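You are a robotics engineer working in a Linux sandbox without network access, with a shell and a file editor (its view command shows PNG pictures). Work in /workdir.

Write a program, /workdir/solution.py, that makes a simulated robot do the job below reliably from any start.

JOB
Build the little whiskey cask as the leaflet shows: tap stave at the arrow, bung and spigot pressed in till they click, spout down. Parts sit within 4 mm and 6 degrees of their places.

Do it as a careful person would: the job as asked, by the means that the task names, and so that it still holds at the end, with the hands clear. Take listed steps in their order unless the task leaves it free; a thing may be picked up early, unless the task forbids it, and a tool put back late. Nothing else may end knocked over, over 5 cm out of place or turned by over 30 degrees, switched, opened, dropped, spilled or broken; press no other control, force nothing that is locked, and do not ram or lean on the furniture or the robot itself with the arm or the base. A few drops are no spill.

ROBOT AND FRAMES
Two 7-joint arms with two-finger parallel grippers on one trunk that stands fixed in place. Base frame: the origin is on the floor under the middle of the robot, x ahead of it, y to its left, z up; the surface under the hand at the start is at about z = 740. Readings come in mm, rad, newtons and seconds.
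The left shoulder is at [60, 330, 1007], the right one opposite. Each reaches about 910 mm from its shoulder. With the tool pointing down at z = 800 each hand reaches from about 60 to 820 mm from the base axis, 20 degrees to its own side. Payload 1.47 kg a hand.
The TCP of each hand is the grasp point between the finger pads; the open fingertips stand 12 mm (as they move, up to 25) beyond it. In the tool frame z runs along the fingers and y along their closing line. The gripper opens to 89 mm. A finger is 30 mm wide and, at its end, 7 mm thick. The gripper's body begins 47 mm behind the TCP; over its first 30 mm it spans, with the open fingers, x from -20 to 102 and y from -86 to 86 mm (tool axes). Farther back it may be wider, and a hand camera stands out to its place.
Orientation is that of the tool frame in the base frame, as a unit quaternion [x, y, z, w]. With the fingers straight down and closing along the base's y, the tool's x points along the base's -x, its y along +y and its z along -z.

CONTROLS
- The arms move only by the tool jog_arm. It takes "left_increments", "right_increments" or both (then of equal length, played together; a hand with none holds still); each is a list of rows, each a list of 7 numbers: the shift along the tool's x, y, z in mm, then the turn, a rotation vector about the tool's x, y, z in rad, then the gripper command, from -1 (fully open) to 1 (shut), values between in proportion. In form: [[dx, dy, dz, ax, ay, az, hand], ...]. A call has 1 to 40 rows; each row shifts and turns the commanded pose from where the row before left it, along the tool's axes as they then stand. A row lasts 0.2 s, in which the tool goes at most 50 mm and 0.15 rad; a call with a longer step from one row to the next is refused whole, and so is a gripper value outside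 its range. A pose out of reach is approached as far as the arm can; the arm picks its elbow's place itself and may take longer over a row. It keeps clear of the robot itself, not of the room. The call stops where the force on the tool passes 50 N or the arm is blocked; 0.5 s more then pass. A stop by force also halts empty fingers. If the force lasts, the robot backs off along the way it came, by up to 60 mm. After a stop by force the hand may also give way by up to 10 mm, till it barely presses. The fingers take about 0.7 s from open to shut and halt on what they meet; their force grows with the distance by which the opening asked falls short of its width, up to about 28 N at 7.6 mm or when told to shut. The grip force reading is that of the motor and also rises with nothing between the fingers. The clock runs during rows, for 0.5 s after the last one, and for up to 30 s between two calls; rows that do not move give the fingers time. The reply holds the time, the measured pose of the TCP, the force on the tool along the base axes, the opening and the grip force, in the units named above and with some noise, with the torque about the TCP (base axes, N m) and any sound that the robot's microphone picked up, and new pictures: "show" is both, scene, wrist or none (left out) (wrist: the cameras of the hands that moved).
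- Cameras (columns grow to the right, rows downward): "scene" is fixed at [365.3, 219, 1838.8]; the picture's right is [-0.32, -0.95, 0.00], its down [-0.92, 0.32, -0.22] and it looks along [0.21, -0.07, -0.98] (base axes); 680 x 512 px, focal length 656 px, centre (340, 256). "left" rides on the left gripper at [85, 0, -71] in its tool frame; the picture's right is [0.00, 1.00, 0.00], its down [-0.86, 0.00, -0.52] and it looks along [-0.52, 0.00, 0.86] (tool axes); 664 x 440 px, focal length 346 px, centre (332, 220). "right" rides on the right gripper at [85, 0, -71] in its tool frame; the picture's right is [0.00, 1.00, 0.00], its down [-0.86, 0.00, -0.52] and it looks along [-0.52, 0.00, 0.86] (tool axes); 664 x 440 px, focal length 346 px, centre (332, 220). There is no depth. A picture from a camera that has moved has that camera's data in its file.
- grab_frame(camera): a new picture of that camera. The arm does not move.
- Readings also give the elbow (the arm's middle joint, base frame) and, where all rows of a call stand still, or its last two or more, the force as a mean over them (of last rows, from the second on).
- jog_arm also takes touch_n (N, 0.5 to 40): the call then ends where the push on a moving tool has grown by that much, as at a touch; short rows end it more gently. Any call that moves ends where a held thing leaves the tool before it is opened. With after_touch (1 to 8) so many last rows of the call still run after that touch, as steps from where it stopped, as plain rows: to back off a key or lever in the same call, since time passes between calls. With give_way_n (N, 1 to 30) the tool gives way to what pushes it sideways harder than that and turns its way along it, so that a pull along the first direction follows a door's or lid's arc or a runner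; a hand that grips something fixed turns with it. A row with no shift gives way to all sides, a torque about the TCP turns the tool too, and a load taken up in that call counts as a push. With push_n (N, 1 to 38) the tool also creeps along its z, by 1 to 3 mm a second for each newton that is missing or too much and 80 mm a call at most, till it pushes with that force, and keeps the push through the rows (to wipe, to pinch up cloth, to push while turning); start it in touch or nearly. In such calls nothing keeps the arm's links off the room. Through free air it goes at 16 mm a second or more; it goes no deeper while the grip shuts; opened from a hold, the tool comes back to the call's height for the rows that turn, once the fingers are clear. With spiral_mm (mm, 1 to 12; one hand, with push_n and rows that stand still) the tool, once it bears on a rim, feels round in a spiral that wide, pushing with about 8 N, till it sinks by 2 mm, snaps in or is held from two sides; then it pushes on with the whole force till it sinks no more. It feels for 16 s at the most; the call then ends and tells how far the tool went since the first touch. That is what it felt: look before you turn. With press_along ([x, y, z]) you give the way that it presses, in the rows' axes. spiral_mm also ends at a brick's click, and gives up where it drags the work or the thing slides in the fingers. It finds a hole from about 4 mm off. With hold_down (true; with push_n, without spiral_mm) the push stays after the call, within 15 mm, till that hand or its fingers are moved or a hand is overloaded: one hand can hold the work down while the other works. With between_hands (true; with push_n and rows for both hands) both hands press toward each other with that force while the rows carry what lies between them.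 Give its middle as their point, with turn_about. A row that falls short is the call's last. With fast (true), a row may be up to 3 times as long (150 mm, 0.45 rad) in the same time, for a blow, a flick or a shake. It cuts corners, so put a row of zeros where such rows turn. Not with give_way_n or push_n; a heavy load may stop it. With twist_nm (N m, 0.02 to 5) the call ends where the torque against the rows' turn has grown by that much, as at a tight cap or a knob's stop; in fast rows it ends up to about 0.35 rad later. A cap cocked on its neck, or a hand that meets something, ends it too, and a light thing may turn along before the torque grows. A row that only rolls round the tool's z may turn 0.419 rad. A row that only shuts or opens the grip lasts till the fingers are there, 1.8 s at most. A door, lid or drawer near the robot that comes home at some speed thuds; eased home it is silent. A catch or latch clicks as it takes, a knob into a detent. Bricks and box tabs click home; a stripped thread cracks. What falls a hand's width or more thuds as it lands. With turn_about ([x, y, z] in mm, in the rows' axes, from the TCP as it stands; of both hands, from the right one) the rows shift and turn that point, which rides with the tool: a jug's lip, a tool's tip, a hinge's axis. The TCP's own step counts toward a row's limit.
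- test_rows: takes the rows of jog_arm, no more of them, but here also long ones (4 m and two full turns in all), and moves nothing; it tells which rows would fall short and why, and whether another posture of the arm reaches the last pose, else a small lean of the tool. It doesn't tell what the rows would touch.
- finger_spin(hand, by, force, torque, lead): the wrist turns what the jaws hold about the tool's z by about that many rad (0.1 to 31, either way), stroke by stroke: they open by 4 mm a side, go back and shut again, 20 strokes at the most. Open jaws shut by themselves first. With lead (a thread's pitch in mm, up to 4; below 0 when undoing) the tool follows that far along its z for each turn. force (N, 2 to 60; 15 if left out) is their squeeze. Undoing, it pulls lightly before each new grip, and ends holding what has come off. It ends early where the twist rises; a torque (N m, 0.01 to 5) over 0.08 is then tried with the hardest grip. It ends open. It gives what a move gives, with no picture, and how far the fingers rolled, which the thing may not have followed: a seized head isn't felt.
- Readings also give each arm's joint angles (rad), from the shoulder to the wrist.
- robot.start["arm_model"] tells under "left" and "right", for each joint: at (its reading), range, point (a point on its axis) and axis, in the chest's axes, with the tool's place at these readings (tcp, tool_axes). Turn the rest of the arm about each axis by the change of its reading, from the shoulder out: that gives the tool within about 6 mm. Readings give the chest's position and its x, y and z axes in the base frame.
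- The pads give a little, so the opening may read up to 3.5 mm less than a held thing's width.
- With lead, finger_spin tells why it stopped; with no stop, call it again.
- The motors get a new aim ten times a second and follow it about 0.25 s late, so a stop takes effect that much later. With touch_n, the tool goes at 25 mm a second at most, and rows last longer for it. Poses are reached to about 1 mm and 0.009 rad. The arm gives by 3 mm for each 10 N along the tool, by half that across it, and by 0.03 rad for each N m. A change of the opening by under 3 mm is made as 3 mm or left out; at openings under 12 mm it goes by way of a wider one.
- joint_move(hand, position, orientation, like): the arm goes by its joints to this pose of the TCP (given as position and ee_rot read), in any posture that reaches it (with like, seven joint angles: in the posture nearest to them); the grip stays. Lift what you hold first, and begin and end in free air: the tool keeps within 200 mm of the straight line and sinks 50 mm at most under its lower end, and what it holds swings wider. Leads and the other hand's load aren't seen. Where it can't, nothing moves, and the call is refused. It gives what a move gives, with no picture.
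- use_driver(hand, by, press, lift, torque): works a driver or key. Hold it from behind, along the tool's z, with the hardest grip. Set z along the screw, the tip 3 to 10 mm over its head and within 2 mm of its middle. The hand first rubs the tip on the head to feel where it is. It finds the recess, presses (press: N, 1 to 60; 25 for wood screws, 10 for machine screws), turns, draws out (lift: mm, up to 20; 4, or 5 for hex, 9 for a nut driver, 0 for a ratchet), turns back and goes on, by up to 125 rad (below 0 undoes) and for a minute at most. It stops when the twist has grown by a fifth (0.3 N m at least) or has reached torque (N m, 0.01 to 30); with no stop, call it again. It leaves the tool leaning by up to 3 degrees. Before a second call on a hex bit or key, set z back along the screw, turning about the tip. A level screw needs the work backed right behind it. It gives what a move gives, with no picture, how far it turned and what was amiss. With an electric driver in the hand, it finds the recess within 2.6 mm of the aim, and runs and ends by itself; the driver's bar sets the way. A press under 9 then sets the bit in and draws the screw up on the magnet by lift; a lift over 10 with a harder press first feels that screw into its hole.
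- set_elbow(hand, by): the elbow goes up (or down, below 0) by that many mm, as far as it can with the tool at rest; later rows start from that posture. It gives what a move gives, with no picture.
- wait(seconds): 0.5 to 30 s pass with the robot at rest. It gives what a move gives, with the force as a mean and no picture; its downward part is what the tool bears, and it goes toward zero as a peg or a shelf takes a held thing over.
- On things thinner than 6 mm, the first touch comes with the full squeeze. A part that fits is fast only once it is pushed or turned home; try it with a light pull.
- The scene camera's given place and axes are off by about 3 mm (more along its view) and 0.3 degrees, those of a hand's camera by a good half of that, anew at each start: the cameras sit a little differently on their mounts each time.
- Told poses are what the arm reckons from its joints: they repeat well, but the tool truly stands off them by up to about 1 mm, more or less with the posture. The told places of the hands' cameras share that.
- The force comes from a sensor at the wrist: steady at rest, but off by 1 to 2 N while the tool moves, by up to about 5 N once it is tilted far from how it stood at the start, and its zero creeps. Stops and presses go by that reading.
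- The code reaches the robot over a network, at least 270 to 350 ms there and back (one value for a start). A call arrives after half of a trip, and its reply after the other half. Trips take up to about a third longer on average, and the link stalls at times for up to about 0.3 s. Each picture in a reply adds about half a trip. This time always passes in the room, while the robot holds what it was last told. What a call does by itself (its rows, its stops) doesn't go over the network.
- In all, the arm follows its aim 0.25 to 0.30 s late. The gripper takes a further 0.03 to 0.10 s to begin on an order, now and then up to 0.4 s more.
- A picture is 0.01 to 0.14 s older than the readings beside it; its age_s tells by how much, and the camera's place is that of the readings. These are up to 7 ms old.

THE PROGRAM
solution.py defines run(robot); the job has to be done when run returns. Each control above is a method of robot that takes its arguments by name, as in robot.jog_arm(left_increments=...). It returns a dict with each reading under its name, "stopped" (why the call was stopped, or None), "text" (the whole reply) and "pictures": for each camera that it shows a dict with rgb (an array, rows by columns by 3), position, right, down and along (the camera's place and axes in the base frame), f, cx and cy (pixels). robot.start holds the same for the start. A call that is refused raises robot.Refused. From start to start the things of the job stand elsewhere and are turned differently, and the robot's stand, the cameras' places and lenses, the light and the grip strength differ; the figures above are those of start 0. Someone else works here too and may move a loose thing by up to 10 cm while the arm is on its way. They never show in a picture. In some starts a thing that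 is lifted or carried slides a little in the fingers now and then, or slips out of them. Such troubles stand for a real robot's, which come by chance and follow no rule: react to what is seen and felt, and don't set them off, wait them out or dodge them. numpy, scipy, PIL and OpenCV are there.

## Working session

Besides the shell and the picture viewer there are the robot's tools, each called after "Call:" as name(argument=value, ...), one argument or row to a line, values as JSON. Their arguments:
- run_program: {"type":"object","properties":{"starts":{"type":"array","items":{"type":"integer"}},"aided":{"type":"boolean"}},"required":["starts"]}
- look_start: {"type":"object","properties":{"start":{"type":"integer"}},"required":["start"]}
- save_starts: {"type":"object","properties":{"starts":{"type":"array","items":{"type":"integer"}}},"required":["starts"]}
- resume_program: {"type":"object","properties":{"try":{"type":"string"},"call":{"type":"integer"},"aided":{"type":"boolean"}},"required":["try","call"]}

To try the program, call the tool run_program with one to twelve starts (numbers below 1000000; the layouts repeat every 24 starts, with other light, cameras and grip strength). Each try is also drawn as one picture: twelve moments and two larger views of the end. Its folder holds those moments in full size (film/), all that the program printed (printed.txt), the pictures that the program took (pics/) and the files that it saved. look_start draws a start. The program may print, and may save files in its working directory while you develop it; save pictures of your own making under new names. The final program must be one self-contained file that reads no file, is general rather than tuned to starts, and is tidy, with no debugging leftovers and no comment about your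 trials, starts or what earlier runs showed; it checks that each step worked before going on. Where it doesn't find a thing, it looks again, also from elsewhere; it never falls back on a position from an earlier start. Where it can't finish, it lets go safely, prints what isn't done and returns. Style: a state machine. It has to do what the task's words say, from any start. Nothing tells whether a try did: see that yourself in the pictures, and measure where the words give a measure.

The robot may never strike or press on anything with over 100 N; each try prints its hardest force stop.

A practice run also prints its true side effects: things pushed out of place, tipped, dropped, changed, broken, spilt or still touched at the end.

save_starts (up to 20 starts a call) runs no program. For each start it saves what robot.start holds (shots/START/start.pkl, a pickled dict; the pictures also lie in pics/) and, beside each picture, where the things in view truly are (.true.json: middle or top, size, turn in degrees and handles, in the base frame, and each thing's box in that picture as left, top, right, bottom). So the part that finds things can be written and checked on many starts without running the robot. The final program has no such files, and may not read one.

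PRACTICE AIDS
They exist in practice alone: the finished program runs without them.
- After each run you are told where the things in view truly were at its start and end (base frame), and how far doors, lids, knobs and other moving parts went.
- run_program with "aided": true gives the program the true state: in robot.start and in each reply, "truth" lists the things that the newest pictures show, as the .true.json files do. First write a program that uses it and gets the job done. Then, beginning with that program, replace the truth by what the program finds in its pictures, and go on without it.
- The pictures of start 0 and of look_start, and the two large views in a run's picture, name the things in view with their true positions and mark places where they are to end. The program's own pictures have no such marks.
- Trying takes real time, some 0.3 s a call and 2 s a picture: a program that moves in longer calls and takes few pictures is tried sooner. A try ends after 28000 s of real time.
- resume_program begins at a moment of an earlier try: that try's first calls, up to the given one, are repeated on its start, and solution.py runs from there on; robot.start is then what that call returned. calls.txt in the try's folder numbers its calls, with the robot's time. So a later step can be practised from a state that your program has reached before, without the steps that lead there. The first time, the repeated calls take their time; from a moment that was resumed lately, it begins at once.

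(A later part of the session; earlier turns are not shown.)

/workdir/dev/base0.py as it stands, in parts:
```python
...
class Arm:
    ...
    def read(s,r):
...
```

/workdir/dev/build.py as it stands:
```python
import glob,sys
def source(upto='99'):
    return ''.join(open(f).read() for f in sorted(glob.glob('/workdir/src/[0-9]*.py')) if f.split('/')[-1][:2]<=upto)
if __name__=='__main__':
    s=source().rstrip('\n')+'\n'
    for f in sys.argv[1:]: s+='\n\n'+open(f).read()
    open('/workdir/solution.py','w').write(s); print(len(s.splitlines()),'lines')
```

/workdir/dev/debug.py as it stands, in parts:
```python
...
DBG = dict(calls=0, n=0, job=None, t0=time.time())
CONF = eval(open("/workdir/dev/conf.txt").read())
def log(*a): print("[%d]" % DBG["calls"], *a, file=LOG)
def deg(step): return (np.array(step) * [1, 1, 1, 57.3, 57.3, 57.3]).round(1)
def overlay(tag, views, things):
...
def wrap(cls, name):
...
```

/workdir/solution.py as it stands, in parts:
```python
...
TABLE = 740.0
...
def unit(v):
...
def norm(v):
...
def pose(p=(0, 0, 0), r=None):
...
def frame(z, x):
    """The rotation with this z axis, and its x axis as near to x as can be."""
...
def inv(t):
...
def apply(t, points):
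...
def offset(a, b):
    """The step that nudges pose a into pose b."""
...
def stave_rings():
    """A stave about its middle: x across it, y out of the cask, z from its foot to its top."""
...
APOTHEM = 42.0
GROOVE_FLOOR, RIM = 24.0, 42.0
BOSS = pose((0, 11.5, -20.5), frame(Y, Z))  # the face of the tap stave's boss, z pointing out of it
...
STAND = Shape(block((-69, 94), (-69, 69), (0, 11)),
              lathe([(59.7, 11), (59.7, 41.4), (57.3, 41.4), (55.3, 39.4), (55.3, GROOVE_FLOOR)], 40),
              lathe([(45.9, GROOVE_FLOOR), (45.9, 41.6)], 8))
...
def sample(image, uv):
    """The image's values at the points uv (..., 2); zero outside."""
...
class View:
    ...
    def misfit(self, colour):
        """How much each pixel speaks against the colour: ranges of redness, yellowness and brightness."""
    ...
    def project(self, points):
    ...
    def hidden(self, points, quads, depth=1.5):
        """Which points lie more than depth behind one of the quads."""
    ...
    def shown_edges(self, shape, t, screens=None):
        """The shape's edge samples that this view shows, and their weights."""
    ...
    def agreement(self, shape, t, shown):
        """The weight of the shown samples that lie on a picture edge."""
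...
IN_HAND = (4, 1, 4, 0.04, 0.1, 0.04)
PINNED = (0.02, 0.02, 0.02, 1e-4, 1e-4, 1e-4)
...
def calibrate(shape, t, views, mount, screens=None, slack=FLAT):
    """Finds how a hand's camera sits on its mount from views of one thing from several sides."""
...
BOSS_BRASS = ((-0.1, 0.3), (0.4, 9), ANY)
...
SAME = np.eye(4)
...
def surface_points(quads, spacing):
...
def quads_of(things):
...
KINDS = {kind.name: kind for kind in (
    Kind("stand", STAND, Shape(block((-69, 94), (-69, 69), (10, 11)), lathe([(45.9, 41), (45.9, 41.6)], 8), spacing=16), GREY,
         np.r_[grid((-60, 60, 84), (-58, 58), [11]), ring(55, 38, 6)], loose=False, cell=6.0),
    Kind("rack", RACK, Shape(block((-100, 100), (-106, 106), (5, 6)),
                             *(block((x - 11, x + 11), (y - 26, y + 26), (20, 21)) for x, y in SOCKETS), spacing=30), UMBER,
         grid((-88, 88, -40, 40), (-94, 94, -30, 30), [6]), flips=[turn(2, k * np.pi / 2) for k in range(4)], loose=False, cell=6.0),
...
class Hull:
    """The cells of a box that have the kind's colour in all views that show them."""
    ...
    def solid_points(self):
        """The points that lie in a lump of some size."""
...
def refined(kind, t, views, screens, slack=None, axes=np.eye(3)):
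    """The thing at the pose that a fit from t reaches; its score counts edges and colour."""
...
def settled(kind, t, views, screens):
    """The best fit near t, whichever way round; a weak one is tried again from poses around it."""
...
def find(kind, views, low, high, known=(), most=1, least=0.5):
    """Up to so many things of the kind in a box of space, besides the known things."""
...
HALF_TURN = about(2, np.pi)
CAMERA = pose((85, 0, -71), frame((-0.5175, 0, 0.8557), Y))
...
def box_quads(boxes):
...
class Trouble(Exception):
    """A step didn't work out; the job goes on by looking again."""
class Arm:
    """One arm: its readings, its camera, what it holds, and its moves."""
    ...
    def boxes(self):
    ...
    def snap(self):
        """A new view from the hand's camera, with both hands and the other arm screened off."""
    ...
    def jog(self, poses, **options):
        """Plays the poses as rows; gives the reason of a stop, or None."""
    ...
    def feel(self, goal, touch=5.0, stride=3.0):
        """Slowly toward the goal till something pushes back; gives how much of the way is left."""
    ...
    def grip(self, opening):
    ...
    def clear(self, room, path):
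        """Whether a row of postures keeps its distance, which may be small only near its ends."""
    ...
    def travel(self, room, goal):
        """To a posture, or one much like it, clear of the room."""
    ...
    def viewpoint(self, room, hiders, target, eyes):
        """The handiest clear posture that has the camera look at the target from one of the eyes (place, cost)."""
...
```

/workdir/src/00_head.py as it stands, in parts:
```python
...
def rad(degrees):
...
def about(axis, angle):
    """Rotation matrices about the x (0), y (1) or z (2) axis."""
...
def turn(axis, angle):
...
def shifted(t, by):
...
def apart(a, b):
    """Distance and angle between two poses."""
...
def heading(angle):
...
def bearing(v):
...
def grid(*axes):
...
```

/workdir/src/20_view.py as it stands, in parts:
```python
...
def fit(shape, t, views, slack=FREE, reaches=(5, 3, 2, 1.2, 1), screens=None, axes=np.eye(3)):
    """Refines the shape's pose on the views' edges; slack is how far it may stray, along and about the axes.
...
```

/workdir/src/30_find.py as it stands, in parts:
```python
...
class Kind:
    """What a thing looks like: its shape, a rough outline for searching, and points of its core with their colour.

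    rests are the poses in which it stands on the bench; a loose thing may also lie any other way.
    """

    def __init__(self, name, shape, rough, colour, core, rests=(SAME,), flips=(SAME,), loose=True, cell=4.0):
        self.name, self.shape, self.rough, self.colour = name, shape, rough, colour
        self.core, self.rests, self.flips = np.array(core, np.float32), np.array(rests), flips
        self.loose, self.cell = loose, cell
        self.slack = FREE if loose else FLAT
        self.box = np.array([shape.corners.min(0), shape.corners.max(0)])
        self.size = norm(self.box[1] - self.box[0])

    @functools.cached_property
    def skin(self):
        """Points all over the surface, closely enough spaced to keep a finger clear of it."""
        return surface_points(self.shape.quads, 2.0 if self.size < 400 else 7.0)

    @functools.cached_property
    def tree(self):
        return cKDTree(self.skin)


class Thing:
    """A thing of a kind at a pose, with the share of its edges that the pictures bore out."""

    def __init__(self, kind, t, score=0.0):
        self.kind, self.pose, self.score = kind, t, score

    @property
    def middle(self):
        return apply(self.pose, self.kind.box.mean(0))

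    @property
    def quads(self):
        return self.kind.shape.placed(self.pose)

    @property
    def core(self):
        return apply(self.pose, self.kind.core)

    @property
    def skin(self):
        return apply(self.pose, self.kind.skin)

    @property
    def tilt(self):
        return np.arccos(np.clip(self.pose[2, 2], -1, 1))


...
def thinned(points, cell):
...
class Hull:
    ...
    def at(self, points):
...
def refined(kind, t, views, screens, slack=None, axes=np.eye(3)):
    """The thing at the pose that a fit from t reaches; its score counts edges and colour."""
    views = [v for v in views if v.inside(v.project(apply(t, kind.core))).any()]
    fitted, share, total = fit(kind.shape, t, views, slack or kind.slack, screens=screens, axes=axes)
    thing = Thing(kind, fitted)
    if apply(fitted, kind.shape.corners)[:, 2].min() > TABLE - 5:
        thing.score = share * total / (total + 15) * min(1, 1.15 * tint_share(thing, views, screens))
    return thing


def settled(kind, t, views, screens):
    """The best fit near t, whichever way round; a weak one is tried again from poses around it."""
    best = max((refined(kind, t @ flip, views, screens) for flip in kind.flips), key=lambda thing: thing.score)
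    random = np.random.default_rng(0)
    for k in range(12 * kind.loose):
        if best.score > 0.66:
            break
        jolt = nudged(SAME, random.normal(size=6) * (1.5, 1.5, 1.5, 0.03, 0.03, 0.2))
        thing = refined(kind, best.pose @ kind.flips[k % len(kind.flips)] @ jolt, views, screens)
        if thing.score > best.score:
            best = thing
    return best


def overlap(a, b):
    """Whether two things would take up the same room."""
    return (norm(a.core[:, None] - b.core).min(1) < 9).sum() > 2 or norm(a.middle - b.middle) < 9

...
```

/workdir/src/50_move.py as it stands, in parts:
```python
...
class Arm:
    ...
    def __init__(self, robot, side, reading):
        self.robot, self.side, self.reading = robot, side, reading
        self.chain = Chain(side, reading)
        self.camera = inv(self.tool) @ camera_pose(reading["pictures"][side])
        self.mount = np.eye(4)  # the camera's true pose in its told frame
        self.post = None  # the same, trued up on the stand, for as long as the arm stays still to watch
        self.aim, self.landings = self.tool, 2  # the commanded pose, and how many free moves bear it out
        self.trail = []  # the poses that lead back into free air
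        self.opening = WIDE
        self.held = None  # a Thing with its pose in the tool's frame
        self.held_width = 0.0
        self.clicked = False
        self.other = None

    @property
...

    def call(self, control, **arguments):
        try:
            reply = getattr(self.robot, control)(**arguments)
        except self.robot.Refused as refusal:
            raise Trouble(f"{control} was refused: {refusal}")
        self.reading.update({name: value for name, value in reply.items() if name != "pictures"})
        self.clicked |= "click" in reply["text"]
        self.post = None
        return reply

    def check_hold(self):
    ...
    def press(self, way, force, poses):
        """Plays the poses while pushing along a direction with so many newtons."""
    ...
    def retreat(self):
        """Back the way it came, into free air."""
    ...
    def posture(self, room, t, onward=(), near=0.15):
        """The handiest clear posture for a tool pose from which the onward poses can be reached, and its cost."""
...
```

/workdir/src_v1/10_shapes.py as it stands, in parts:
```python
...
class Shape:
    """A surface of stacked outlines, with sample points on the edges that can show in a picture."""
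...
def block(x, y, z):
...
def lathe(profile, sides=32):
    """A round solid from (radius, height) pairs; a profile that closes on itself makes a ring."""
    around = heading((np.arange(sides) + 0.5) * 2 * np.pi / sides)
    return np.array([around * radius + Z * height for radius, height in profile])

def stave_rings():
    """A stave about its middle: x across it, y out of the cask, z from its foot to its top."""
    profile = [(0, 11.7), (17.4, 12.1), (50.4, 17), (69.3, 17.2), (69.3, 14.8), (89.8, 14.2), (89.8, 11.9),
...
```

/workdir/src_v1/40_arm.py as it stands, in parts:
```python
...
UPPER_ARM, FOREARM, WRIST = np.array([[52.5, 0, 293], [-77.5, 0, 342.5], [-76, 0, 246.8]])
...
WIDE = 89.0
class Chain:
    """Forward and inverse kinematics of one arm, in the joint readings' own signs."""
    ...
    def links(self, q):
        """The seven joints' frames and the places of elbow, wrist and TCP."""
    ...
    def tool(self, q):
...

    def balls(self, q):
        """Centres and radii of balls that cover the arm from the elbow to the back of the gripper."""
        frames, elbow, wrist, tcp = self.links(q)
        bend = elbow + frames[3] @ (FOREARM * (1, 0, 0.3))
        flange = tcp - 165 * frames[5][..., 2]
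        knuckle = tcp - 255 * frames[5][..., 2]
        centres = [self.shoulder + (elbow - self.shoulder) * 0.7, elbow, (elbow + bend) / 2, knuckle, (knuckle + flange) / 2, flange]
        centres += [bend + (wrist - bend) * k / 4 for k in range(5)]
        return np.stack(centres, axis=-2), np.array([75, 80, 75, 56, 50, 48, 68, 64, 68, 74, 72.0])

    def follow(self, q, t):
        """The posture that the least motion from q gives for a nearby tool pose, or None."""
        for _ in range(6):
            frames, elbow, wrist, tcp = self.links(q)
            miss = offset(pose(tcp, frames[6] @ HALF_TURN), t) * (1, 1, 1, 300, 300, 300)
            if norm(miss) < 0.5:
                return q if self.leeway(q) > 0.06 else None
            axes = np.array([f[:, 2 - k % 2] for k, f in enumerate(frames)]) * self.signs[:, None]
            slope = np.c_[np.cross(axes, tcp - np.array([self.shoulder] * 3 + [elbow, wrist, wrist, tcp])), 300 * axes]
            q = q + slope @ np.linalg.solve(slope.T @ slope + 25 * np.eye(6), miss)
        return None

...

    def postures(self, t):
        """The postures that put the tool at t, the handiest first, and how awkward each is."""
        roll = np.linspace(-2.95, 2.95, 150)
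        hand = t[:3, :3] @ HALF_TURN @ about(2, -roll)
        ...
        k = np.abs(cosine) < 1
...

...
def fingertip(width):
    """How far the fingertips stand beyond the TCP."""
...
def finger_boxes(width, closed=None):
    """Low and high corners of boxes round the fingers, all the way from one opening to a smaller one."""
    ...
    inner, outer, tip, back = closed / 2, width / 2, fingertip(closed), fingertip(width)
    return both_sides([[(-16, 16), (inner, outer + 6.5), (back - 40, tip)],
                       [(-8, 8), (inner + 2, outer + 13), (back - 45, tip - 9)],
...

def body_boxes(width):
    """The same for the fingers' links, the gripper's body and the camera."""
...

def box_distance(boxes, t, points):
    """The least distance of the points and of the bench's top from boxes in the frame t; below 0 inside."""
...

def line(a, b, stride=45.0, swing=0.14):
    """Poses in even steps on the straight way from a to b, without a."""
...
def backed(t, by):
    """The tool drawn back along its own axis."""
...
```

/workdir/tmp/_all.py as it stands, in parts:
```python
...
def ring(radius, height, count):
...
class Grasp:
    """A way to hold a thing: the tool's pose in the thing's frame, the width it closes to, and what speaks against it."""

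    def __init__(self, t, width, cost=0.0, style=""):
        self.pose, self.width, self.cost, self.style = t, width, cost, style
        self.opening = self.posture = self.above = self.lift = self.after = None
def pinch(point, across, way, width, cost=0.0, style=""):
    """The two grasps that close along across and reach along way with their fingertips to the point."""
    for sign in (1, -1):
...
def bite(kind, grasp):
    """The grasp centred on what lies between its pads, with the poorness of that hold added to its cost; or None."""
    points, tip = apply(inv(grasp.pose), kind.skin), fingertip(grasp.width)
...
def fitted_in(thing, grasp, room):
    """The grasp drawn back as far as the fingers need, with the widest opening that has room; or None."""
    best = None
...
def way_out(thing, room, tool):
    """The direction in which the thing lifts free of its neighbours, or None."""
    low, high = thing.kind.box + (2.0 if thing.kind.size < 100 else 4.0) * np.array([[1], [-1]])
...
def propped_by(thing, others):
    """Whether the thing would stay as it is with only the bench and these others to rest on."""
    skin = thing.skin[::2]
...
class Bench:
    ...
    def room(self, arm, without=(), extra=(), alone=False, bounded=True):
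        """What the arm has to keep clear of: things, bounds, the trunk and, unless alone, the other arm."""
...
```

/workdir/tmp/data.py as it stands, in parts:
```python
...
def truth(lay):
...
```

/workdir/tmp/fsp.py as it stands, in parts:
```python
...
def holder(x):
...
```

```bash
cd /workdir && cat > tmp/ed.py <<'EOF'
def sub(f, a, b, n=1):
    f = f if '/' in f else '/workdir/src/' + f
    s = open(f).read()
    assert s.count(a) >= 1 and (n == 0 or s.count(a) == n), (f, s.count(a), a[:70])
    open(f, 'w').write(s.replace(a, b))
def between(f, a, z, b):
    """replace from the start of a up to (not including) z"""
    f = f if '/' in f else '/workdir/src/' + f
    s = open(f).read()
    assert s.count(a) == 1, (f, s.count(a), a[:70])
    i = s.index(a); j = s.index(z, i + len(a)) if z else len(s)
    open(f, 'w').write(s[:i] + b + s[j:])
EOF
cat > tmp/e1.py <<'EOF'
from ed import *
sub('10_shapes.py', 'for radius, height in profile])\n\ndef stave_rings', 'for radius, height in profile])\n\n\ndef stave_rings')
s=open('/workdir/src/10_shapes.py').read().rstrip('\n')
s+='''
# The ends of the open fingers in the tool's frame: a pad and a plate on each side.
FINGERS = Shape(*(block((-half, half), span, (-27, tip - 1)) + block((1 - half, half - 1), span, [tip])
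                  for half, inner, outer, tip in ((14.5, 44.35, 46.55, 11.15), (15.5, 46.55, 51.7, 11.7))
                  for span in ((inner, outer), (-outer, -inner))), spacing=2.5)


'''
open('/workdir/src/10_shapes.py','w').write(s)
sub('30_find.py','''    @functools.cached_property
    def tree(self):''','''    @functools.cached_property
    def dots(self):
        """Fewer of them, enough for the gripper's body and the arm."""
        return thinned(self.skin, 6.0)

    @functools.cached_property
    def tree(self):''')
sub('30_find.py','''    @property
    def tilt(self):''','''    @property
    def dots(self):
        return apply(self.pose, self.kind.dots)

    @property
    def tilt(self):''')
sub('40_arm.py','''    def postures(self, t):''','''    def slack(self, t):
        """By how much the arm could reach farther than to the tool poses."""
        way = t[..., :3, 3] - WRIST[2] * t[..., :3, 2] - self.shoulder
        along = np.sum(way * t[..., :3, 2], axis=-1)
        aside = norm(way - along[..., None] * t[..., :3, 2])
        return norm(UPPER_ARM) + norm(FOREARM) - np.hypot(along, aside + WRIST[0])

    def postures(self, t):''')
sub('40_arm.py','[[(-16, 16), (inner, outer + 6.5), (back - 40, tip)],','[[(-15.6, 15.6), (inner, outer + 7), (back - 40, tip)],')
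between('40_arm.py','def box_distance(','def line(','''def box_distance(boxes, t, points, within):
    """The least distance, up to within, of points (3, n) from boxes in the frame t; below 0 inside."""
    local = t[:3, :3].T @ (points - t[:3, 3:])
    inside = (local > boxes[:, 0].min(0)[:, None] - within) & (local < boxes[:, 1].max(0)[:, None] + within)
    local = local[:, inside[0] & inside[1] & inside[2]]
    out = np.abs(local[:, None] - boxes.mean(1).T[..., None]) - (boxes[:, 1] - boxes[:, 0]).T[..., None] / 2
    most = np.maximum(np.maximum(out[0], out[1]), out[2])
    near = most < within
    return np.min(norm(np.maximum(out[:, near], 0).T) + np.minimum(most[near], 0), initial=within)


class Room:
    """Everything that a hand, its load and its arm have to keep clear of: the bench, things, points and balls."""

    def __init__(self, things, points, balls):
        self.things, self.points, self.balls = things, points, balls
        self.tree = cKDTree(np.concatenate([points] + [thing.dots for thing in things]), balanced_tree=False)
        self.patches = {}

    @functools.cached_property
    def fine(self):
        return np.concatenate([self.points] + [thing.skin for thing in self.things]).T.copy()

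    def patch(self, point, radius, fine=False):
        """The points (3, n) within the radius of a point, and some more."""
        centre, radius = np.round(point / 40) * 40, np.ceil(radius / 20) * 20 + 35
        key = (*centre, radius, fine)
        if key not in self.patches:
            if len(self.patches) > 300:
                self.patches.clear()
            self.patches[key] = (self.fine[:, np.square(self.fine - centre[:, None]).sum(0) < radius ** 2] if fine else
                                 self.tree.data[self.tree.query_ball_point(centre, radius)].T.copy())
        return self.patches[key]

    def distance(self, boxes, t, within, fine=False):
        middle, half = boxes.mean(1), (boxes[:, 1] - boxes[:, 0]) / 2
        centres, radii = self.balls
        out = np.maximum(0, np.abs(apply(inv(t), centres)[:, None] - middle) - half)
        least = min(within, (norm(out).min(1) - radii).min(), (apply(t, middle)[:, 2] - half @ np.abs(t[2, :3])).min() - TABLE)
        low, high = boxes[:, 0].min(0), boxes[:, 1].max(0)
        points = self.patch(apply(t, (low + high) / 2), norm(high - low) / 2 + within, fine)
        return min(least, box_distance(boxes, t, points, max(least, 0.0)))

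    def fingers(self, t, width, closed=None, within=6.0):
        return self.distance(finger_boxes(width, closed), t, within, fine=True)

    def body(self, t, width, within=25.0):
        return self.distance(body_boxes(width), t, within) - 2

    def arm(self, chain, q):
        centres, radii = chain.balls(q)
        least = np.minimum(self.tree.query(centres, distance_upper_bound=130)[0], centres[..., 2] - TABLE)
        least = np.minimum(least, (norm(centres[..., None, :] - self.balls[0]) - self.balls[1]).min(-1))
        return (least - radii).min(-1)

    def load(self, t, held, within=25.0):
        return self.distance(held.kind.box[None], t @ held.pose, within) if held else within

    def sight(self, eye, target):
        """Whether nothing stands in the line of sight, short of the target itself."""
        ray = target + unit(eye - target) * np.arange(35, norm(eye - target), 6)[:, None]
        return (self.tree.query(ray, distance_upper_bound=8)[0].min() > 7
                and (norm(ray[:, None] - self.balls[0]) > self.balls[1]).all())

    def whole(self, chain, q, width, held):
        """The clearance of arm, hand and load in a posture, up to 23 mm."""
        t = chain.tool(q)
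        return min(self.arm(chain, q), self.body(t, width), self.load(t, held), self.distance(finger_boxes(width), t, 25.0))

    @functools.cached_property
    def relief(self):
        """How high things stand over the bench, in cells of 2 mm."""
        heights = np.zeros((750, 750), np.float32)
        cells = np.clip(np.round((self.fine[:2] + [[0], [750]]) / 2).astype(int), 0, 749)
        np.maximum.at(heights, tuple(cells), self.fine[2] - TABLE)
        return cv2.morphologyEx(heights, cv2.MORPH_CLOSE, np.ones((5, 5), np.uint8))

    def buried(self, points):
        """How far the points lie under the tops of the things there."""
        cells = np.clip(np.round((points[..., :2] + (0, 750)) / 2).astype(int), 0, 749)
        return self.relief[cells[..., 0], cells[..., 1]] + TABLE - points[..., 2]


''')
EOF
cd tmp && python3 e1.py && cd .. && python3 dev/build.py && python3 -c "
import solution as s, numpy as np, pickle
st=pickle.load(open('shots/0/start.pkl','rb'))
c=s.Chain('left',st)
for x in (700,760,770,775,780,790):
    t=s.pose((x,330,800),s.frame(-s.Z,s.X)); print(x,c.slack(t).round(1),len(c.postures(t)[0]))
"; python3 - <<'EOF'
import sys; sys.path.insert(0,'/workdir/tmp')
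from data import *
for lay in range(24):
    T=truth(lay); g=lambda n:[t for t in T if t['name']==n]
    s=''
    for n in ('cask stand','brass spigot','bung','cask head','iron hoop','copper hoop','brass hoop'):
        t=g(n); s+=' %s %s'%(n.split()[0][:3] if n!='cask head' and n!='cask stand' else n[5:8], ','.join('%d'%v for v in t[0]['centre'][:2]) if t else '-')
        if t and n=='cask stand': s+='/%d'%t[0].get('turn',t[0].get('yaw',0))
    print(lay,s)
print(g('cask stand'))
EOF
```

```text
1785 lines
700 83.4 32
760 23.6 22
770 13.6 16
775 8.6 18
780 3.6 12
790 -6.4 0
0  sta 510,125/-91 bra 677,107 bun 763,63 hea 774,-217 iro 528,-62 cop 708,-58 bra 516,-211
1  sta 592,60/-90 bra 757,66 bun 761,13 hea 826,-271 iro 414,-52 cop 724,-100 bra 423,-285
2  sta 572,73/97 bra 726,82 bun 804,13 hea 722,-269 iro 551,-110 cop 729,-107 bra 487,-268
3  sta 611,64/-90 bra 766,113 bun 768,-3 hea 739,-251 iro 554,-119 cop 740,-100 bra 482,-282
4  sta 587,58/-94 bra 754,144 bun 705,27 hea 694,-270 iro 573,-131 cop 729,-110 bra 399,-237
5  sta 620,65/2 bra 753,111 bun 782,74 hea 727,-233 iro 556,-129 cop 722,-95 bra 575,-296
6  sta 592,53/-89 bra 741,69 bun 728,-27 hea 824,-268 iro 586,-129 cop 740,-100 bra 447,-256
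7  sta 549,60/90 bra 764,122 bun 675,12 hea 791,-297 iro 524,-102 cop 740,-100 bra 554,-282
8  sta 602,12/-95 bra 761,77 bun 752,-33 hea 761,-303 iro 555,-162 cop 740,-150 bra 565,-327
9  sta 560,58/-98 bra 738,111 bun 805,38 hea 830,-235 iro 522,-104 cop 731,-74 bra 538,-262
10  sta 563,83/-93 bra 723,121 bun 729,17 hea 888,-216 iro 493,-112 cop 682,-120 bra 474,-291
11  sta 557,153/-87 bra 762,173 bun 806,140 hea 798,-182 iro 580,0 cop 729,10 bra 479,-161
12  sta 592,60/-90 bra 759,69 bun 740,-16 hea 781,-271 iro 405,4 cop 697,-91 bra 608,-286
13  sta 593,4/-93 bra 756,72 bun 719,-41 hea 679,-327 iro 596,-167 cop 740,-150 bra 432,-289
14  sta 604,67/-102 bra 752,118 bun 808,63 hea 845,-287 iro 558,-126 cop 718,-118 bra 468,-270
15  sta 489,132/91 bra 660,105 bun 745,81 hea 766,-238 iro 513,-39 cop 718,-55 bra 489,-206
16  sta 555,66/-93 bra 758,70 bun 736,22 hea 752,-230 iro 453,-144 cop 718,-94 bra 602,-297
17  sta 613,52/-87 bra 763,104 bun 747,-12 hea 763,-285 iro 569,-114 cop 734,-112 bra 606,-257
18  sta 545,122/-99 bra 757,161 bun 677,115 hea 759,-254 iro 649,-92 cop 790,-50 bra 463,-106
19  sta 592,60/-90 bra 742,124 bun 734,71 hea 737,-275 iro 409,-56 cop 687,-98 bra 573,-263
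20  sta 565,60/-80 bra 733,127 bun 704,11 hea 765,-244 iro 581,-107 cop 733,-102 bra 424,-234
21  sta 588,48/-89 bra 761,119 bun 739,3 hea 694,-278 iro 563,-132 cop 740,-100 bra 451,-306
22  sta 567,50/-91 bra 742,63 bun 751,10 hea 694,-277 iro 577,-119 cop 725,-103 bra 486,-262
23  sta 574,105/86 bra 748,180 bun 716,43 hea 771,-238 iro 583,-69 cop 740,-50 bra 387,-135
[{'name': 'cask stand', 'centre': [574.0, 105.0, 761.0], 'size': [140.0, 165.0, 42.0], 'yaw': 86.0, 'tilt': 0, 'foot_top_z': [740.0, 782.0]}]
```

```bash
cd /workdir && cat > src/60_grasp.py <<'EOF'
# ---------------------------------------------------------------- ways to take hold of a thing

TIP_GAP = 1.2
SPAN = 62.0  # between two fingertips that press on a thing to slide it


class Grasp:
    """A way to hold a thing: the tool's pose in the thing's frame, the width it closes to, and what speaks against it.

    From a final grasp the thing can go into its place; from any other it has to be set down and taken anew.
    """

    def __init__(self, t, width, cost, final):
        self.pose, self.width, self.cost, self.final = t, width, cost, final
        self.opening = self.posture = self.above = self.poses = None


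class Slide:
    """A way to slide a lying thing to a goal pose under two fingertips."""

    def __init__(self, goal, cost, posture, above, poses):
        self.goal, self.cost, self.posture, self.above, self.poses = goal, cost, posture, above, poses


def pinch(point, across, way, width, cost=0.0, final=False):
    """The two grasps that close along across and reach along way with their fingertips to the point."""
    for sign in (1, -1):
        t = pose(point, frame(way, np.cross(sign * np.asarray(across, float), way)))
        yield Grasp(backed(t, fingertip(width)), width, cost, final)


def leaning(corner, ahead, lean, width, cost, final):
    """Grasps from above that lean in a level direction, given by the fingertips' lower corner."""
    edge = np.cos(lean) * ahead + np.sin(lean) * Z
    return pinch(corner + 15.6 * edge * (1 if lean >= 0 else -1), np.cross(Z, ahead), np.sin(lean) * ahead - np.cos(lean) * Z,
                 width, cost, final)


def spun(grasps, count):
    return [Grasp(turn(2, 2 * np.pi * k / count) @ g.pose, g.width, g.cost, g.final) for g in grasps for k in range(count)]


def stave_grasps(aside):
    """By the faces of its top, so far aside of its middle, to set it in; by its edges or faces to move it."""
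    grasps = [g for depth in (27, 21) for g in pinch((aside, -2.7, 62.5 - depth), Y, -Z, 11.6, (27 - depth) / 8, True)]
    for lean in rad([10, 30, 45, 60, 75, 90, 110, 130, 150]):
        for face, height in itertools.product((1, -1), (-46, -28, -12, -4, 4, 14, 25, 36, 46)):
            way = face * np.sin(lean) * Y - np.cos(lean) * Z
            cost = 1.5 + abs(height) / 80 + 0.8 * np.sin(lean) ** 4
            grasps += pinch((0, 2, height) + way * (12 / max(np.sin(lean), 0.5)), X, way, 44.0 - abs(height) / 14, cost)
    for lean, height in itertools.product(rad([-130, -80, -50, -25, 0, 25, 50, 80, 130]), (46, 16, -3, -40)):
        way = np.sin(lean) * X - np.cos(lean) * Z
        grasps += pinch((0, -2, height) + way * 10, Y, way, 15.0 - abs(height) / 14, 1.8)
    return grasps


def hoop_grasps(radius):
    """By the wall."""
    return spun([g for lean in rad([0, -8, 8, -15, 15]) for g in
                 leaning(np.array([radius - 2.2, 15.6 * np.cos(lean) * (-1 if lean >= 0 else 1), 2.6 - 5 * abs(lean)]),
                         Y, lean, 4.4, 8 * abs(lean), True)], 16)


def head_grasps():
    """By the knob."""
    return spun([g for lean in rad([0, 12, 24, 36, 48]) for g in
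                 leaning(np.array([0, -max(2.3, 15.6 - 26 * lean), 15.6]), Y, lean, 31.8, 1.5 * lean, True)], 12)


def bung_grasps():
    """By the cap, the fingers clear of the shank, to set it in; else across its middle."""
    grasps = []
    for lean in rad([0, 15, 30, 45, 60, 75]):
        grasps += leaning(np.array([0, -max(4, 15.6 - 22 * lean), 1.5 - 6 * lean]), Y, lean, 23.4, 1.2 * lean, True)
    for lean in rad([45, 70, 90, 110, 135, 160, 180]):
        way = np.sin(lean) * Y - np.cos(lean) * Z
        grasps += pinch(6.5 * Z + 9 * way, X, way, 23.4, 1.5)
    return spun(grasps, 12)


def spigot_grasps():
    """By the sides of its body, clear of the shank, to set it in; else by its sides or its ends."""
    grasps = []
    for lean, back in itertools.product(rad([0, 8, 16, 24, 32]), (0, 6, 12)):
        corner = np.array([-3 - back - 31.2 * np.cos(lean), 0, -6.4])
        grasps += leaning(corner, X, lean, 15.6, back / 10 + lean, True)
    for lean in rad(np.arange(0, 360, 22.5)):
        ways = np.sin(lean) * X - np.cos(lean) * Z, np.sin(lean) * Y - np.cos(lean) * Z
        grasps += pinch(-13.5 * X + 6 * ways[0], Y, ways[0], 15.6, 1.5)
        grasps += pinch(-4.8 * X + 6 * ways[1], X, ways[1], 44.4, 2.5)
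    return grasps


@functools.cache
def grasps_of(kind, aside=0.0):
    makers = {"stave": lambda: stave_grasps(aside), "hoop": lambda: hoop_grasps(kind.box[1, 0]),
              "head": head_grasps, "bung": bung_grasps, "spigot": spigot_grasps}
    return makers[kind.family]()


def squared(kind, t):
    """A tool's pose in a round thing's frame, spun so that it closes along the thing's x."""
    return turn(2, -bearing(t[:3, 1])) @ t if kind.round else t


def bite(kind, grasp):
    """The grasp centred on what lies between its pads, with the poorness of that hold added to its cost; or None."""
    points, tip = apply(inv(grasp.pose), kind.skin), fingertip(grasp.width)
    points = points[(np.abs(points[:, 0]) < 15) & (np.abs(points[:, 1]) < grasp.width / 2 + 7)
                    & (points[:, 2] < tip - 1) & (points[:, 2] > tip - 39)]
    if len(points) < 10:
        return None
    low, high = points[:, 1].min(), points[:, 1].max()
    patches = [points[np.abs(points[:, 1] - side) < 0.45][:, ::2] for side in (low, high)]
    spread = min(norm(np.ptp(patch, axis=0)) for patch in patches)
    depth = min(tip - patch[:, 1].min() for patch in patches)
    askew = norm(np.maximum(0, np.maximum(patches[0].min(0) - patches[1].max(0), patches[1].min(0) - patches[0].max(0))))
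    if depth < 2.8 or askew > 2 or not -7 < high - low - grasp.width < 3:
        return None
    cost = grasp.cost + 6 / (spread + 2) + 0.2 * max(0, 7 - depth)
    return Grasp(grasp.pose @ pose(Y * (low + high) / 2), high - low, cost, grasp.final)


def fitted_in(thing, grasp, room):
    """The grasp drawn back as far as the fingers need, with the widest opening that has room; or None."""
    best = None
    for play in (16, 9, 5):
        g, opening = grasp.pose, min(WIDE, grasp.width + play)
        for _ in range(5):
            gap = room.fingers(thing.pose @ g, opening, grasp.width - 2)
            if gap > TIP_GAP - 0.1:
                break
            g = backed(g, max(TIP_GAP - gap, 1.5 * (gap < 0.5)))
        held = bite(thing.kind, Grasp(g, grasp.width, grasp.cost + 0.15 * grasp.final * apart(g, grasp.pose)[0], grasp.final))
        if held is None:
            continue
        tool, held.opening = thing.pose @ held.pose, min(WIDE, held.width + play)
        beside = min(room.fingers(backed(tool, by), held.opening) for by in (3, 20, 45))
        if room.fingers(tool, held.opening, held.width - 2) > 0.6 and beside > 0.8:
            held.cost += 2.5 / min(beside, 3.5) + 4 / play
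            if best is None or held.cost < best.cost:
                best = held
            if beside > 3:
                break
    return best


def way_out(thing, room, tool):
    """The direction in which the thing lifts free of its neighbours, or None."""
    near = apply(inv(thing.pose), room.patch(thing.middle, thing.kind.size / 2 + 15, fine=True).T)
    low, high = thing.kind.box + (2.0 if thing.kind.size < 100 else 4.0) * np.array([[1], [-1]])
    if thing.kind.family == "stave":
        high[1] = 0.5
    near = near[~((near > low) & (near < high)).all(1)]
    ways = [Z, -tool[:3, 2], thing.pose[:3, 2] * np.sign(thing.pose[2, 2])]
    for way in ways[::-1] if thing.tilt < 0.3 else ways:
        swept = near - np.arange(3, 40, 3)[:, None, None] * (way @ thing.pose[:3, :3])
        if way[2] > 0.4 and ((swept > low) & (swept < high)).all(2).any(0).sum() < 3:
            return way
    return None


def with_moves(arm, thing, grasp, room):
    """Adds the moves in and out to a fitted grasp; gives whether the arm can make them."""
    tool, kind = thing.pose @ grasp.pose, thing.kind
    gap = min(room.body(backed(tool, by), grasp.opening) for by in (0, 35, 70))
    own = min(box_distance(body_boxes(grasp.width), grasp.pose, kind.dots.T, 5) - 3,
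              box_distance(finger_boxes(grasp.opening), grasp.pose, kind.skin.T, 2))
    way = way_out(thing, room, tool) if gap > 1.5 and own > 0.3 else None
    if way is None:
        return False
    grasp.above, free = backed(tool, 75), shifted(tool, 25 * way)
    inward = unit((arm.chain.shoulder - tool[:3, 3]) * (1, 1, 0))
    for rise, back in ((50, 0), (50, 15), (90, 0), (90, 30), (130, 0), (130, 40), (50, 0)):
        grasp.poses = [tool, free, shifted(free, rise * Z + back * inward)]
        if room.load(grasp.poses[2], Thing(kind, inv(grasp.pose))) > 20 and arm.chain.slack(grasp.poses[2]) > 8:
            break
    gap = min(gap, *(room.body(t, grasp.width) for t in line(tool, grasp.poses[2], 35)))
    grasp.posture, cost = arm.posture(room, grasp.above, grasp.poses) if gap > 1.5 else (None, np.inf)
    grasp.cost += cost + 4 / np.clip(gap, 1.5, 12) - 0.33
    return grasp.posture is not None


def best_grasp(arm, thing, grasps, room, finish, ceiling=np.inf):
    """The cheapest grasp that the arm can take, counting what finish says it costs to go on from it; or None."""
    tools = thing.pose @ np.array([grasp.pose for grasp in grasps])
    possible = (tools[:, 2, 2] < -0.25) & (arm.chain.slack(tools @ pose(-3 * Z)) > 0)
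    queue = [(grasps[k].cost + 1.2 + arm.shuns(tools[k]), k, 0, grasps[k]) for k in np.flatnonzero(possible)]
    heapq.heapify(queue)
    while queue and queue[0][0] < ceiling:
        _, k, stage, grasp = heapq.heappop(queue)
        if stage == 0:
            grasp = fitted_in(thing, grasp, room) if room.body(backed(tools[k], 12), grasp.width + 5, 5) > 0 else None
            if grasp is None:
                continue
            grasp.cost += arm.shuns(tools[k])
        elif stage == 1:
            if not with_moves(arm, thing, grasp, room):
                continue
        elif stage == 2:
            grasp.cost += finish(grasp)
        else:
            return grasp
        heapq.heappush(queue, (grasp.cost, k, stage + 1, grasp))
    return None


def propped_by(thing, others):
    """Whether the thing would stay as it is with only the bench and these others to rest on."""
    skin = thing.skin[::2]
    touching = skin[:, 2] < TABLE + 2.5
    for other in others:
        if norm(other.middle - thing.middle) < (other.kind.size + thing.kind.size) / 2:
            touching |= other.kind.tree.query(apply(inv(other.pose), skin), distance_upper_bound=2.8)[0] < 2.8
    toward = (skin[touching] - thing.middle)[:, :2] @ ring(1, 0, 12)[:, :2].T
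    return touching.any() and toward.max(0).min() > -1.5


# ---------------------------------------------------------------- sliding a thing to where it can be taken

def slid(thing, angle, shift, share=1.0):
    """The motion that turns a thing about its upright middle and shifts it."""
    return pose(thing.middle + share * shift) @ turn(2, share * angle) @ pose(-thing.middle)


def press_points(thing, shift):
    """Pairs of points on top of a lying thing for two fingertips, with a cost for each pair."""
    if thing.kind.family == "stave":
        across = unit(np.cross(thing.pose[:3, 2], Z))
        pairs = [(apply(thing.pose, np.outer((middle - SPAN / 2, middle + SPAN / 2), Z)) - 7 * across * (across @ unit(shift)),
                  abs(middle) / 25) for middle in (0, -22, 22)]
    else:
        radius = thing.kind.box[1, 0] - (1.2 if thing.kind.family == "hoop" else 10)
        pairs = [(thing.middle + radius * heading(angle + np.arcsin(SPAN / 2 / radius) * np.array([-1, 1])), 0)
                 for angle in np.arange(8) * np.pi / 4]
    skin = thing.skin
    for points, cost in pairs:
        points[:, 2] = [skin[norm((skin - point)[:, :2]) < 3, 2].max(initial=0) for point in points]
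        if abs(points[0, 2] - points[1, 2]) < 0.4 * SPAN and points[:, 2].min() > TABLE:
            yield points, cost


def slide_moves(arm, thing, angle, shift, room):
    """The handiest Slide that turns and shifts the thing so, or None."""
    count = int(max(norm(shift) / 3, abs(angle) / 0.055)) + 1
    motions = np.array([slid(thing, angle, shift, k / count) for k in range(count + 1)])
    options, best = [], None
    for (a, b), cost in press_points(thing, shift):
        along = unit(b - a)
        aside = unit(np.cross(along, Z))
        for lean, sign in itertools.product(rad([-52, -36, -20, 20, 36, 52]), (1, -1)):
            way = np.sin(lean) * aside + np.cos(lean) * np.cross(along, aside)
            r = frame(way, np.cross(sign * along, way))
            tool = pose((a + b) / 2, r) @ pose((15.5 * np.sign(r[2, 0]), 0, -fingertip(SPAN - 7)))
            options.append((cost + abs(abs(lean) - 0.5) + arm.shuns(tool), motions @ tool))
    for cost, poses in sorted(options, key=lambda option: option[0]):
        if (best is None or cost < best.cost) and arm.chain.slack(poses).min() > 4:
            some = list(poses[np.unique(np.linspace(0, count, 5).astype(int))])
            above, away = (shifted(backed(t, 45), 35 * Z) for t in (poses[0], poses[-1]))
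            if all(room.fingers(t, SPAN - 7) > 2 and room.body(t, SPAN - 7) > 6 for t in [above, *some, away]):
                q, extra = arm.posture(room, above, some + [away])
                if q is not None and (best is None or cost + extra < best.cost):
                    best = Slide(motions[-1] @ thing.pose, cost + extra, q, above, list(poses))
    return best


def best_slide(arm, thing, grasps, room, plan):
    """A slide after which plan finds a grasp; failing that, one that brings the thing nearer; or None."""
    dots, options = thing.dots, []
    sunk = np.maximum(room.buried(dots), 0)
    tips = np.array([apply(g.pose, grid((-12, 12), (-g.width / 2 - 8, g.width / 2 + 8), [fingertip(g.width) - 7])) for g in grasps])
    held, costs = np.array([g.pose for g in grasps]), np.array([g.cost for g in grasps])
    shifts = [np.zeros(3)] + [length * way for length in (14, 35, 70, 110) for way in ring(1, 0, 12) @ about(2, bearing(thing.pose[:3, 2])).T]
    for angle, shift in itertools.product(rad([0, -30, 30, -55, 55]), shifts):
        path = [apply(slid(thing, angle, shift, share), dots) for share in np.linspace(0.1, 1, 10)]
        buried = room.buried(np.array(path))
        if (angle or shift.any()) and ((buried > np.maximum(2.5, sunk.max() + 1)).sum(1) <= 2).all():
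            goal = slid(thing, angle, shift) @ thing.pose
            tools = goal @ held
            fine = (arm.chain.slack(tools) > 12) & (tools[:, 2, 2] < -0.55) & (room.buried(apply(goal, tips)).max(1) < 0)
            nearer = norm((thing.middle - arm.chain.shoulder)[:2]) - norm((thing.middle + shift - arm.chain.shoulder)[:2])
            cost = costs[fine].min() + 6 / np.sqrt(fine.sum()) if fine.any() else 20 - nearer / 10
            options.append((cost + abs(angle) + norm(shift) / 70, angle, shift, nearer))
    fallback, tries = None, 0
    for _, angle, shift, nearer in sorted(options, key=lambda option: option[0])[:60]:
        slide = slide_moves(arm, thing, angle, shift, room)
        if slide is not None:
            if tries < 10 and plan(Thing(thing.kind, slide.goal)) is not None:
                return slide
            tries += 1
            fallback = slide if fallback is None and nearer > 25 else fallback
            if tries >= 10 and fallback is not None:
                break
    return fallback


EOF
cat > tmp/e2.py <<'EOF'
from ed import *
sub('30_find.py','''        self.loose, self.cell = loose, cell
''','''        self.loose, self.cell = loose, cell
        self.family = name.split()[-1]
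        self.round = self.family in ("hoop", "head", "bung")
''')
sub('30_find.py','''    fitted, share, total = fit(kind.shape, t, views, slack or kind.slack, screens=screens, axes=axes)
''','''    fitted, share, total = fit(kind.shape, t, views, slack or kind.slack, screens=screens, axes=axes)
''')
sub('30_find.py','''        if thing.score > best.score:
            best = thing
    return best
''','''        if thing.score > best.score:
            best = thing
    if kind.family == "hoop" and best.tilt > np.pi / 2:
        best.pose = best.pose @ pose(kind.box[1, 2] * Z) @ turn(0, np.pi)
    if kind.round and np.sin(best.tilt) > 0.25:
        best.pose = pose(best.pose[:3, 3], frame(best.pose[:3, 2], np.cross(Z, best.pose[:3, 2])))
    return best
''')
sub('50_move.py','''        self.clicked = False
''','''        self.clicked = False
        self.failures = []  # tool poses at which taking hold went wrong
''')
sub('50_move.py','''    def call(self, control''','''    def shuns(self, t):
        """What it costs to try again much as before."""
        return 3.0 * sum(np.dot(apart(t, failed), (1, 60)) < 25 for failed in self.failures)

    def crowded(self, postures):
        """Whether the other arm is in the way of the postures."""
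        (mine, radii), (theirs, more) = self.chain.balls(np.array(postures), True), self.other.chain.balls(self.other.q, True)
        return (norm(mine[..., None, :] - theirs) - radii[:, None] - more).min() < 15

    def call(self, control''')
between('40_arm.py','    def balls(self, q):','    def follow(','''    def balls(self, q, hand=False):
        """Centres and radii of balls that cover the arm from the elbow to the back of the gripper, or with the hand."""
        frames, elbow, wrist, tcp = self.links(q)
        bend = elbow + frames[3] @ (FOREARM * (1, 0, 0.3))
        flange = tcp - 165 * frames[5][..., 2]
        knuckle = tcp - 255 * frames[5][..., 2]
        centres = [self.shoulder + (elbow - self.shoulder) * 0.7, elbow, (elbow + bend) / 2, knuckle, (knuckle + flange) / 2, flange]
        centres += [bend + (wrist - bend) * k / 4 for k in range(5)] + [tcp - 60 * frames[5][..., 2]] * hand
        return np.stack(centres, axis=-2), np.array([75, 80, 75, 56, 50, 48, 68, 64, 68, 74, 72.0] + [118] * hand)

''')
EOF
cd tmp && python3 e2.py
```

```text
(no output)
```

```bash
cd /workdir && cat > src/70_bench.py <<'EOF'
# ---------------------------------------------------------------- what is known of the bench

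# Camera places and the points that they look at, to see all of the bench from two sides at least.
SURVEY = {"right": [((400, -250), (440, -210)), ((580, -280), (600, -230)), ((720, -200), (770, -180)),
                    ((620, -40), (660, -60)), ((430, -50), (460, -80))],
          "left": [((390, 170), (440, 190)), ((570, 130), (590, 170)), ((740, 180), (770, 200)),
                   ((770, 450), (800, 430)), ((570, 490), (590, 430)), ((390, 460), (450, 410))]}
BENCH_LOW, BENCH_HIGH = np.array([240, -460, TABLE]), np.array([1020, 680, TABLE])
PARTS = {"head": 1, "iron hoop": 1, "copper hoop": 1, "brass hoop": 1, "spigot": 1, "bung": 1, "oak stave": 8}

# The leaflet's steps, and each part's place in the stand's frame.
STEPS = ["tap stave"] + ["oak stave"] * 7 + ["iron hoop", "copper hoop", "brass hoop", "head", "bung", "spigot"]
HEAD_STEP, BUNG_STEP, SPIGOT_STEP = 11, 12, 13
PLACES = [turn(2, (k - 2) * np.pi / 4) @ pose((0, APOTHEM + 9.1, GROOVE_FLOOR + 62.5)) for k in range(8)]
PLACES += [pose((GROOVE_FLOOR + height) * Z) for height in (69.3, 89.8, 111, 117, 145.3)] + [pose((62.6, 0, 66), HALF_TURN)]
STAVE_TOPS = GROOVE_FLOOR + 125
CASK = Shape(*(apply(place, stave_rings()) for place in PLACES[:8]))
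NEARBY = (1, 1, 1, 0.015, 0.015, 0.015)


def sheet(rings, spacing=12.0):
    return surface_points(Shape(rings, spacing=1e3).quads, spacing)


class Bench:
    """The things on the bench, and the looking that keeps that knowledge fresh."""

    def __init__(self, robot):
        reading = dict(robot.start)
        self.left, self.right = Arm(robot, "left", reading), Arm(robot, "right", reading)
        self.left.other, self.right.other = self.right, self.left
        self.fixed = {}  # stand, rack, holder and leaflet by name
        self.loose = []
        self.built = {}  # the parts of the cask by their steps
        # Until the bench has been seen, all the room that things could take up is out of bounds.
        self.bounds = sheet([block((200, 1100), (-650, 750), [TABLE])[0], block((200, 1100), (-650, 750), [885])[0]])
        self.bounds = np.r_[self.bounds, sheet([block((780, 1100), (-650, 750), [TABLE])[0], block((930, 1100), (-650, 750), [1010])[0]])]
        self.side = 0.0  # how far to the right the job's things reach
        self.strays = np.zeros((0, 3))  # oak that no stave accounts for

    @property
    def things(self):
        return [*self.fixed.values(), *self.loose, *self.built.values()]

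    @property
    def stand(self):
        return self.fixed["stand"].pose

    def place(self, step):
        return self.stand @ PLACES[step]

    def misplaced(self, step, thing):
        """How far a part is from a step's place, in mm and rad."""
        place = self.place(step)
        if thing.kind.round:
            place = pose(place[:3, 3], frame(place[:3, 2], thing.pose[:3, 0]))
        return np.array(apart(thing.pose, place))

    def all_of(self, name):
        return [thing for thing in self.loose if name in (thing.kind.name, thing.kind.family)]

    def room(self, arm, without=(), extra=(), alone=False, bounded=True):
        """What the arm has to keep clear of: things, bounds, the trunk and, unless alone, the other arm."""
        points, things = [self.bounds[:len(self.bounds) * bounded], self.strays], [*self.things, *extra]
        centres, radii = grid([-20], [0], np.arange(700, 1150, 80)), np.full(6, 150)
        if not alone:
            other = arm.other
            points.append(apply(other.tool, surface_points(box_quads(other.boxes()), 7)))
            things += [other.load] if other.held else []
            more = other.chain.balls(other.q)
            centres, radii = np.r_[centres, more[0]], np.r_[radii, more[1] + 10]
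        return Room([thing for thing in things if thing not in without], np.concatenate(points), (centres, radii))

    def screens(self, *shown):
        """The surfaces that may hide those things: all others, and what the hands hold."""
        return quads_of([thing for thing in self.things if thing not in shown] + [arm.load for arm in (self.left, self.right) if arm.held])

    # ------------------------------------------------------------ getting about

    def park(self, arm):
        """Out of the other arm's way, high over its own side of the bench."""
        if abs(arm.tool[1, 3]) < 380 or arm.tool[2, 3] < 980:
            room = self.room(arm)
            q, _ = arm.posture(room, pose((420, 430 * np.sign(arm.chain.shoulder[1]), 1030), frame(0.3 * X - Z, X)), near=0)
            if q is not None:
                arm.travel(room, q)

    def go(self, arm, q, onward=()):
        """To a posture; the other arm makes way for that and for the onward tool poses."""
        postures = [q]
        for t in [step for a, b in zip([arm.chain.tool(q), *onward], onward) for step in line(a, b)]:
            postures += [posture for posture in [arm.chain.follow(postures[-1], t)] if posture is not None]
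        if arm.crowded(postures + list(np.linspace(arm.q, q, 6)[1:])):
            self.park(arm.other)
        arm.travel(self.room(arm), q)

    def look(self, arm, target, eyes, without=()):
        """A view of the target from the handiest of the eyes, or None where there is none."""
        room = self.room(arm)
        q = arm.viewpoint(room, self.room(arm, without, alone=True, bounded=False), np.asarray(target, float), eyes)
        if q is None:
            return None
        arm.travel(room, q)
        if not arm.held and arm.width < WIDE - 4:
            arm.grip(WIDE)
        return arm.snap()

    def side_view(self, arm, thing, away_from=()):
        """A close view of a thing from a side that differs from those of the given eyes."""
        eyes = []
        for angle, (rise, distance) in itertools.product(np.arange(8) * np.pi / 4, ((1.15, 215), (0.85, 230), (1.05, 290))):
            way = np.cos(rise) * heading(angle) + np.sin(rise) * Z
            likeness = max((way @ unit(eye - thing.middle) for eye in away_from), default=0)
            eyes.append((thing.middle + way * distance, 8 * max(0, likeness - 0.7) + (distance - 215) / 100))
        return self.look(arm, thing.middle, eyes, [thing])

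    # ------------------------------------------------------------ surveying

    def sweep(self, arm, shift):
        self.park(arm.other)
        views = []
        for place, aim in SURVEY[arm.side]:
            eye = np.r_[np.add(place, shift), 1110]
            inward = unit((arm.chain.shoulder - eye) * (1, 1, 0))
            views.append(self.look(arm, np.r_[aim, TABLE], [(eye + inward * by, by / 30) for by in (0, 25, 50, 90)], self.things))
        return [v for v in views if v]

    def search(self, name, views, most=1, least=0.5, height=135):
        return find(KINDS[name], views, BENCH_LOW, BENCH_HIGH + height * Z, self.things, most, least)

    def forget_moved(self, views):
        """Drops from its lists what the views no longer show in its place."""
        if "stand" in self.fixed:
            stand = self.fixed["stand"]
            seen = refined(stand.kind, stand.pose, views, self.screens(stand))
            if seen.score < 0.3:
                seen = next(iter(find(stand.kind, views, BENCH_LOW, BENCH_HIGH + 45 * Z, (), 1, 0.2)), seen)
            if seen.score > 0.2 and np.dot(apart(seen.pose, stand.pose), (1, 60)) > 2.5:
                self.move_stand(seen.pose)
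        self.fixed = {name: thing for name, thing in self.fixed.items() if name == "stand" or self.recheck(thing, views)}
        self.loose = [thing for thing in self.loose if self.recheck(thing, views, 0.5)]
        self.built = {step: thing for step, thing in self.built.items() if self.recheck(thing, views, 0.3)}

    def find_fixed(self, views):
        for name, height in (("stand", 45), ("rack", 10), ("holder", 8), ("leaflet", 135)):
            if name not in self.fixed:
                self.fixed.update({name: thing for thing in self.search(name, views, least=0.22, height=height)})

    def find_loose(self, views):
        """Looks for the parts that are neither built in nor known; gives the names of those still missing."""
        missing, tall = [], 135 + 55 * bool(self.built)
        for name, count in PARTS.items():
            kind = KINDS[name]
            count -= sum(thing.kind is kind or thing.kind.family == kind.family == "stave" for thing in self.things)
            if count > 0:
                least, height = (0.5, tall) if kind.family == "stave" else (0.38, tall if self.built else 60)
                found = self.search(name, views, count, least, height)
                self.loose += found
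                missing += [name] * (count - len(found))
        if not any(thing.kind.name == "tap stave" for thing in self.things):
            self.tell_tap_stave(views)
        hull = Hull(KINDS["oak stave"], views, BENCH_LOW, BENCH_HIGH + tall * Z, self.things) if "oak stave" in missing else None
        self.strays = np.zeros((0, 3)) if hull is None else hull.solid_points()
        return missing

    def tell_tap_stave(self, views):
        """The tap stave is the one with brass where the boss would be."""
        shares = []
        for stave in self.all_of("stave"):
            points = apply(stave.pose @ BOSS, ring(8.3, 0.5, 10))
            facing = [v for v in views if unit(apply(inv(stave.pose @ BOSS), v.eye))[2] > 0.2]
            uv = [v.project(points[~v.hidden(points, self.screens(stave))]) for v in facing]
            seen = sum(sample(v.open, u).sum() for v, u in zip(facing, uv))
            brass = sum(sample(v.open - v.misfit(BOSS_BRASS), u).sum() for v, u in zip(facing, uv))
            shares.append((brass / (seen + 3), stave))
        share, stave = max(shares, key=lambda pair: pair[0], default=(0, None))
        if share > 0.3:
            stave.kind = KINDS["tap stave"]

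    def set_bounds(self):
        """The wall behind the leaflet, the leaflet's props, and the neighbouring kit to the right of the parts."""
        leaflet = self.fixed["leaflet"].pose
        foot, wall = leaflet[0, 3] - 100, leaflet[0, 3] + 105
        side = self.side = min(self.side, *(thing.dots[:, 1].min() - 32 for thing in self.things))
        self.bounds = np.concatenate([
            apply(leaflet, sheet([block((-94, 96), (-210, 210), [0])[0], block((55, 60), (-210, 210), [260])[0]], 7)),
            grid([wall], np.arange(-650, 750, 12), np.arange(TABLE, 1350, 12)),
            sheet(block((500, wall), (side - 350, side), (TABLE, 862))),
            sheet([block((foot, wall), (side - 450, side - 60), [TABLE])[0], block((foot + 150, wall), (side - 450, side - 60), [1005])[0]])])

    def set_up_camera(self, arm, views):
        """Calibrates the hand's camera on the stand, seen with the hand turned three ways; gives the stand's pose."""
        self.park(arm.other)
        stand, room = self.fixed["stand"], self.room(arm)
        out = (stand.pose[:3, 3] - arm.chain.shoulder) * (1, 1, 0)
        middle = stand.pose[:3, 3] - unit(out) * max(0, norm(out) - 650)
        views = list(views)
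        for angle in (-1.6, 0, 1.6):
            for height in (150, 190, 230):
                q, _ = arm.posture(room, pose(middle + height * Z, frame(-Z, heading(bearing(out) + angle))))
                if q is not None and room.whole(arm.chain, q, WIDE, None) > 15:
                    arm.travel(room, q)
                    views.append(arm.snap())
                    break
        t, arm.mount = calibrate(STAND, stand.pose, views, arm.mount, self.screens(stand), tool=inv(arm.camera))
        return t

    # ------------------------------------------------------------ keeping track

    def refit(self, thing, views, least=0.45):
        """Moves a thing to where the views show it, if they bear it out nearby; the last view has to agree."""
        screens = self.screens(thing)
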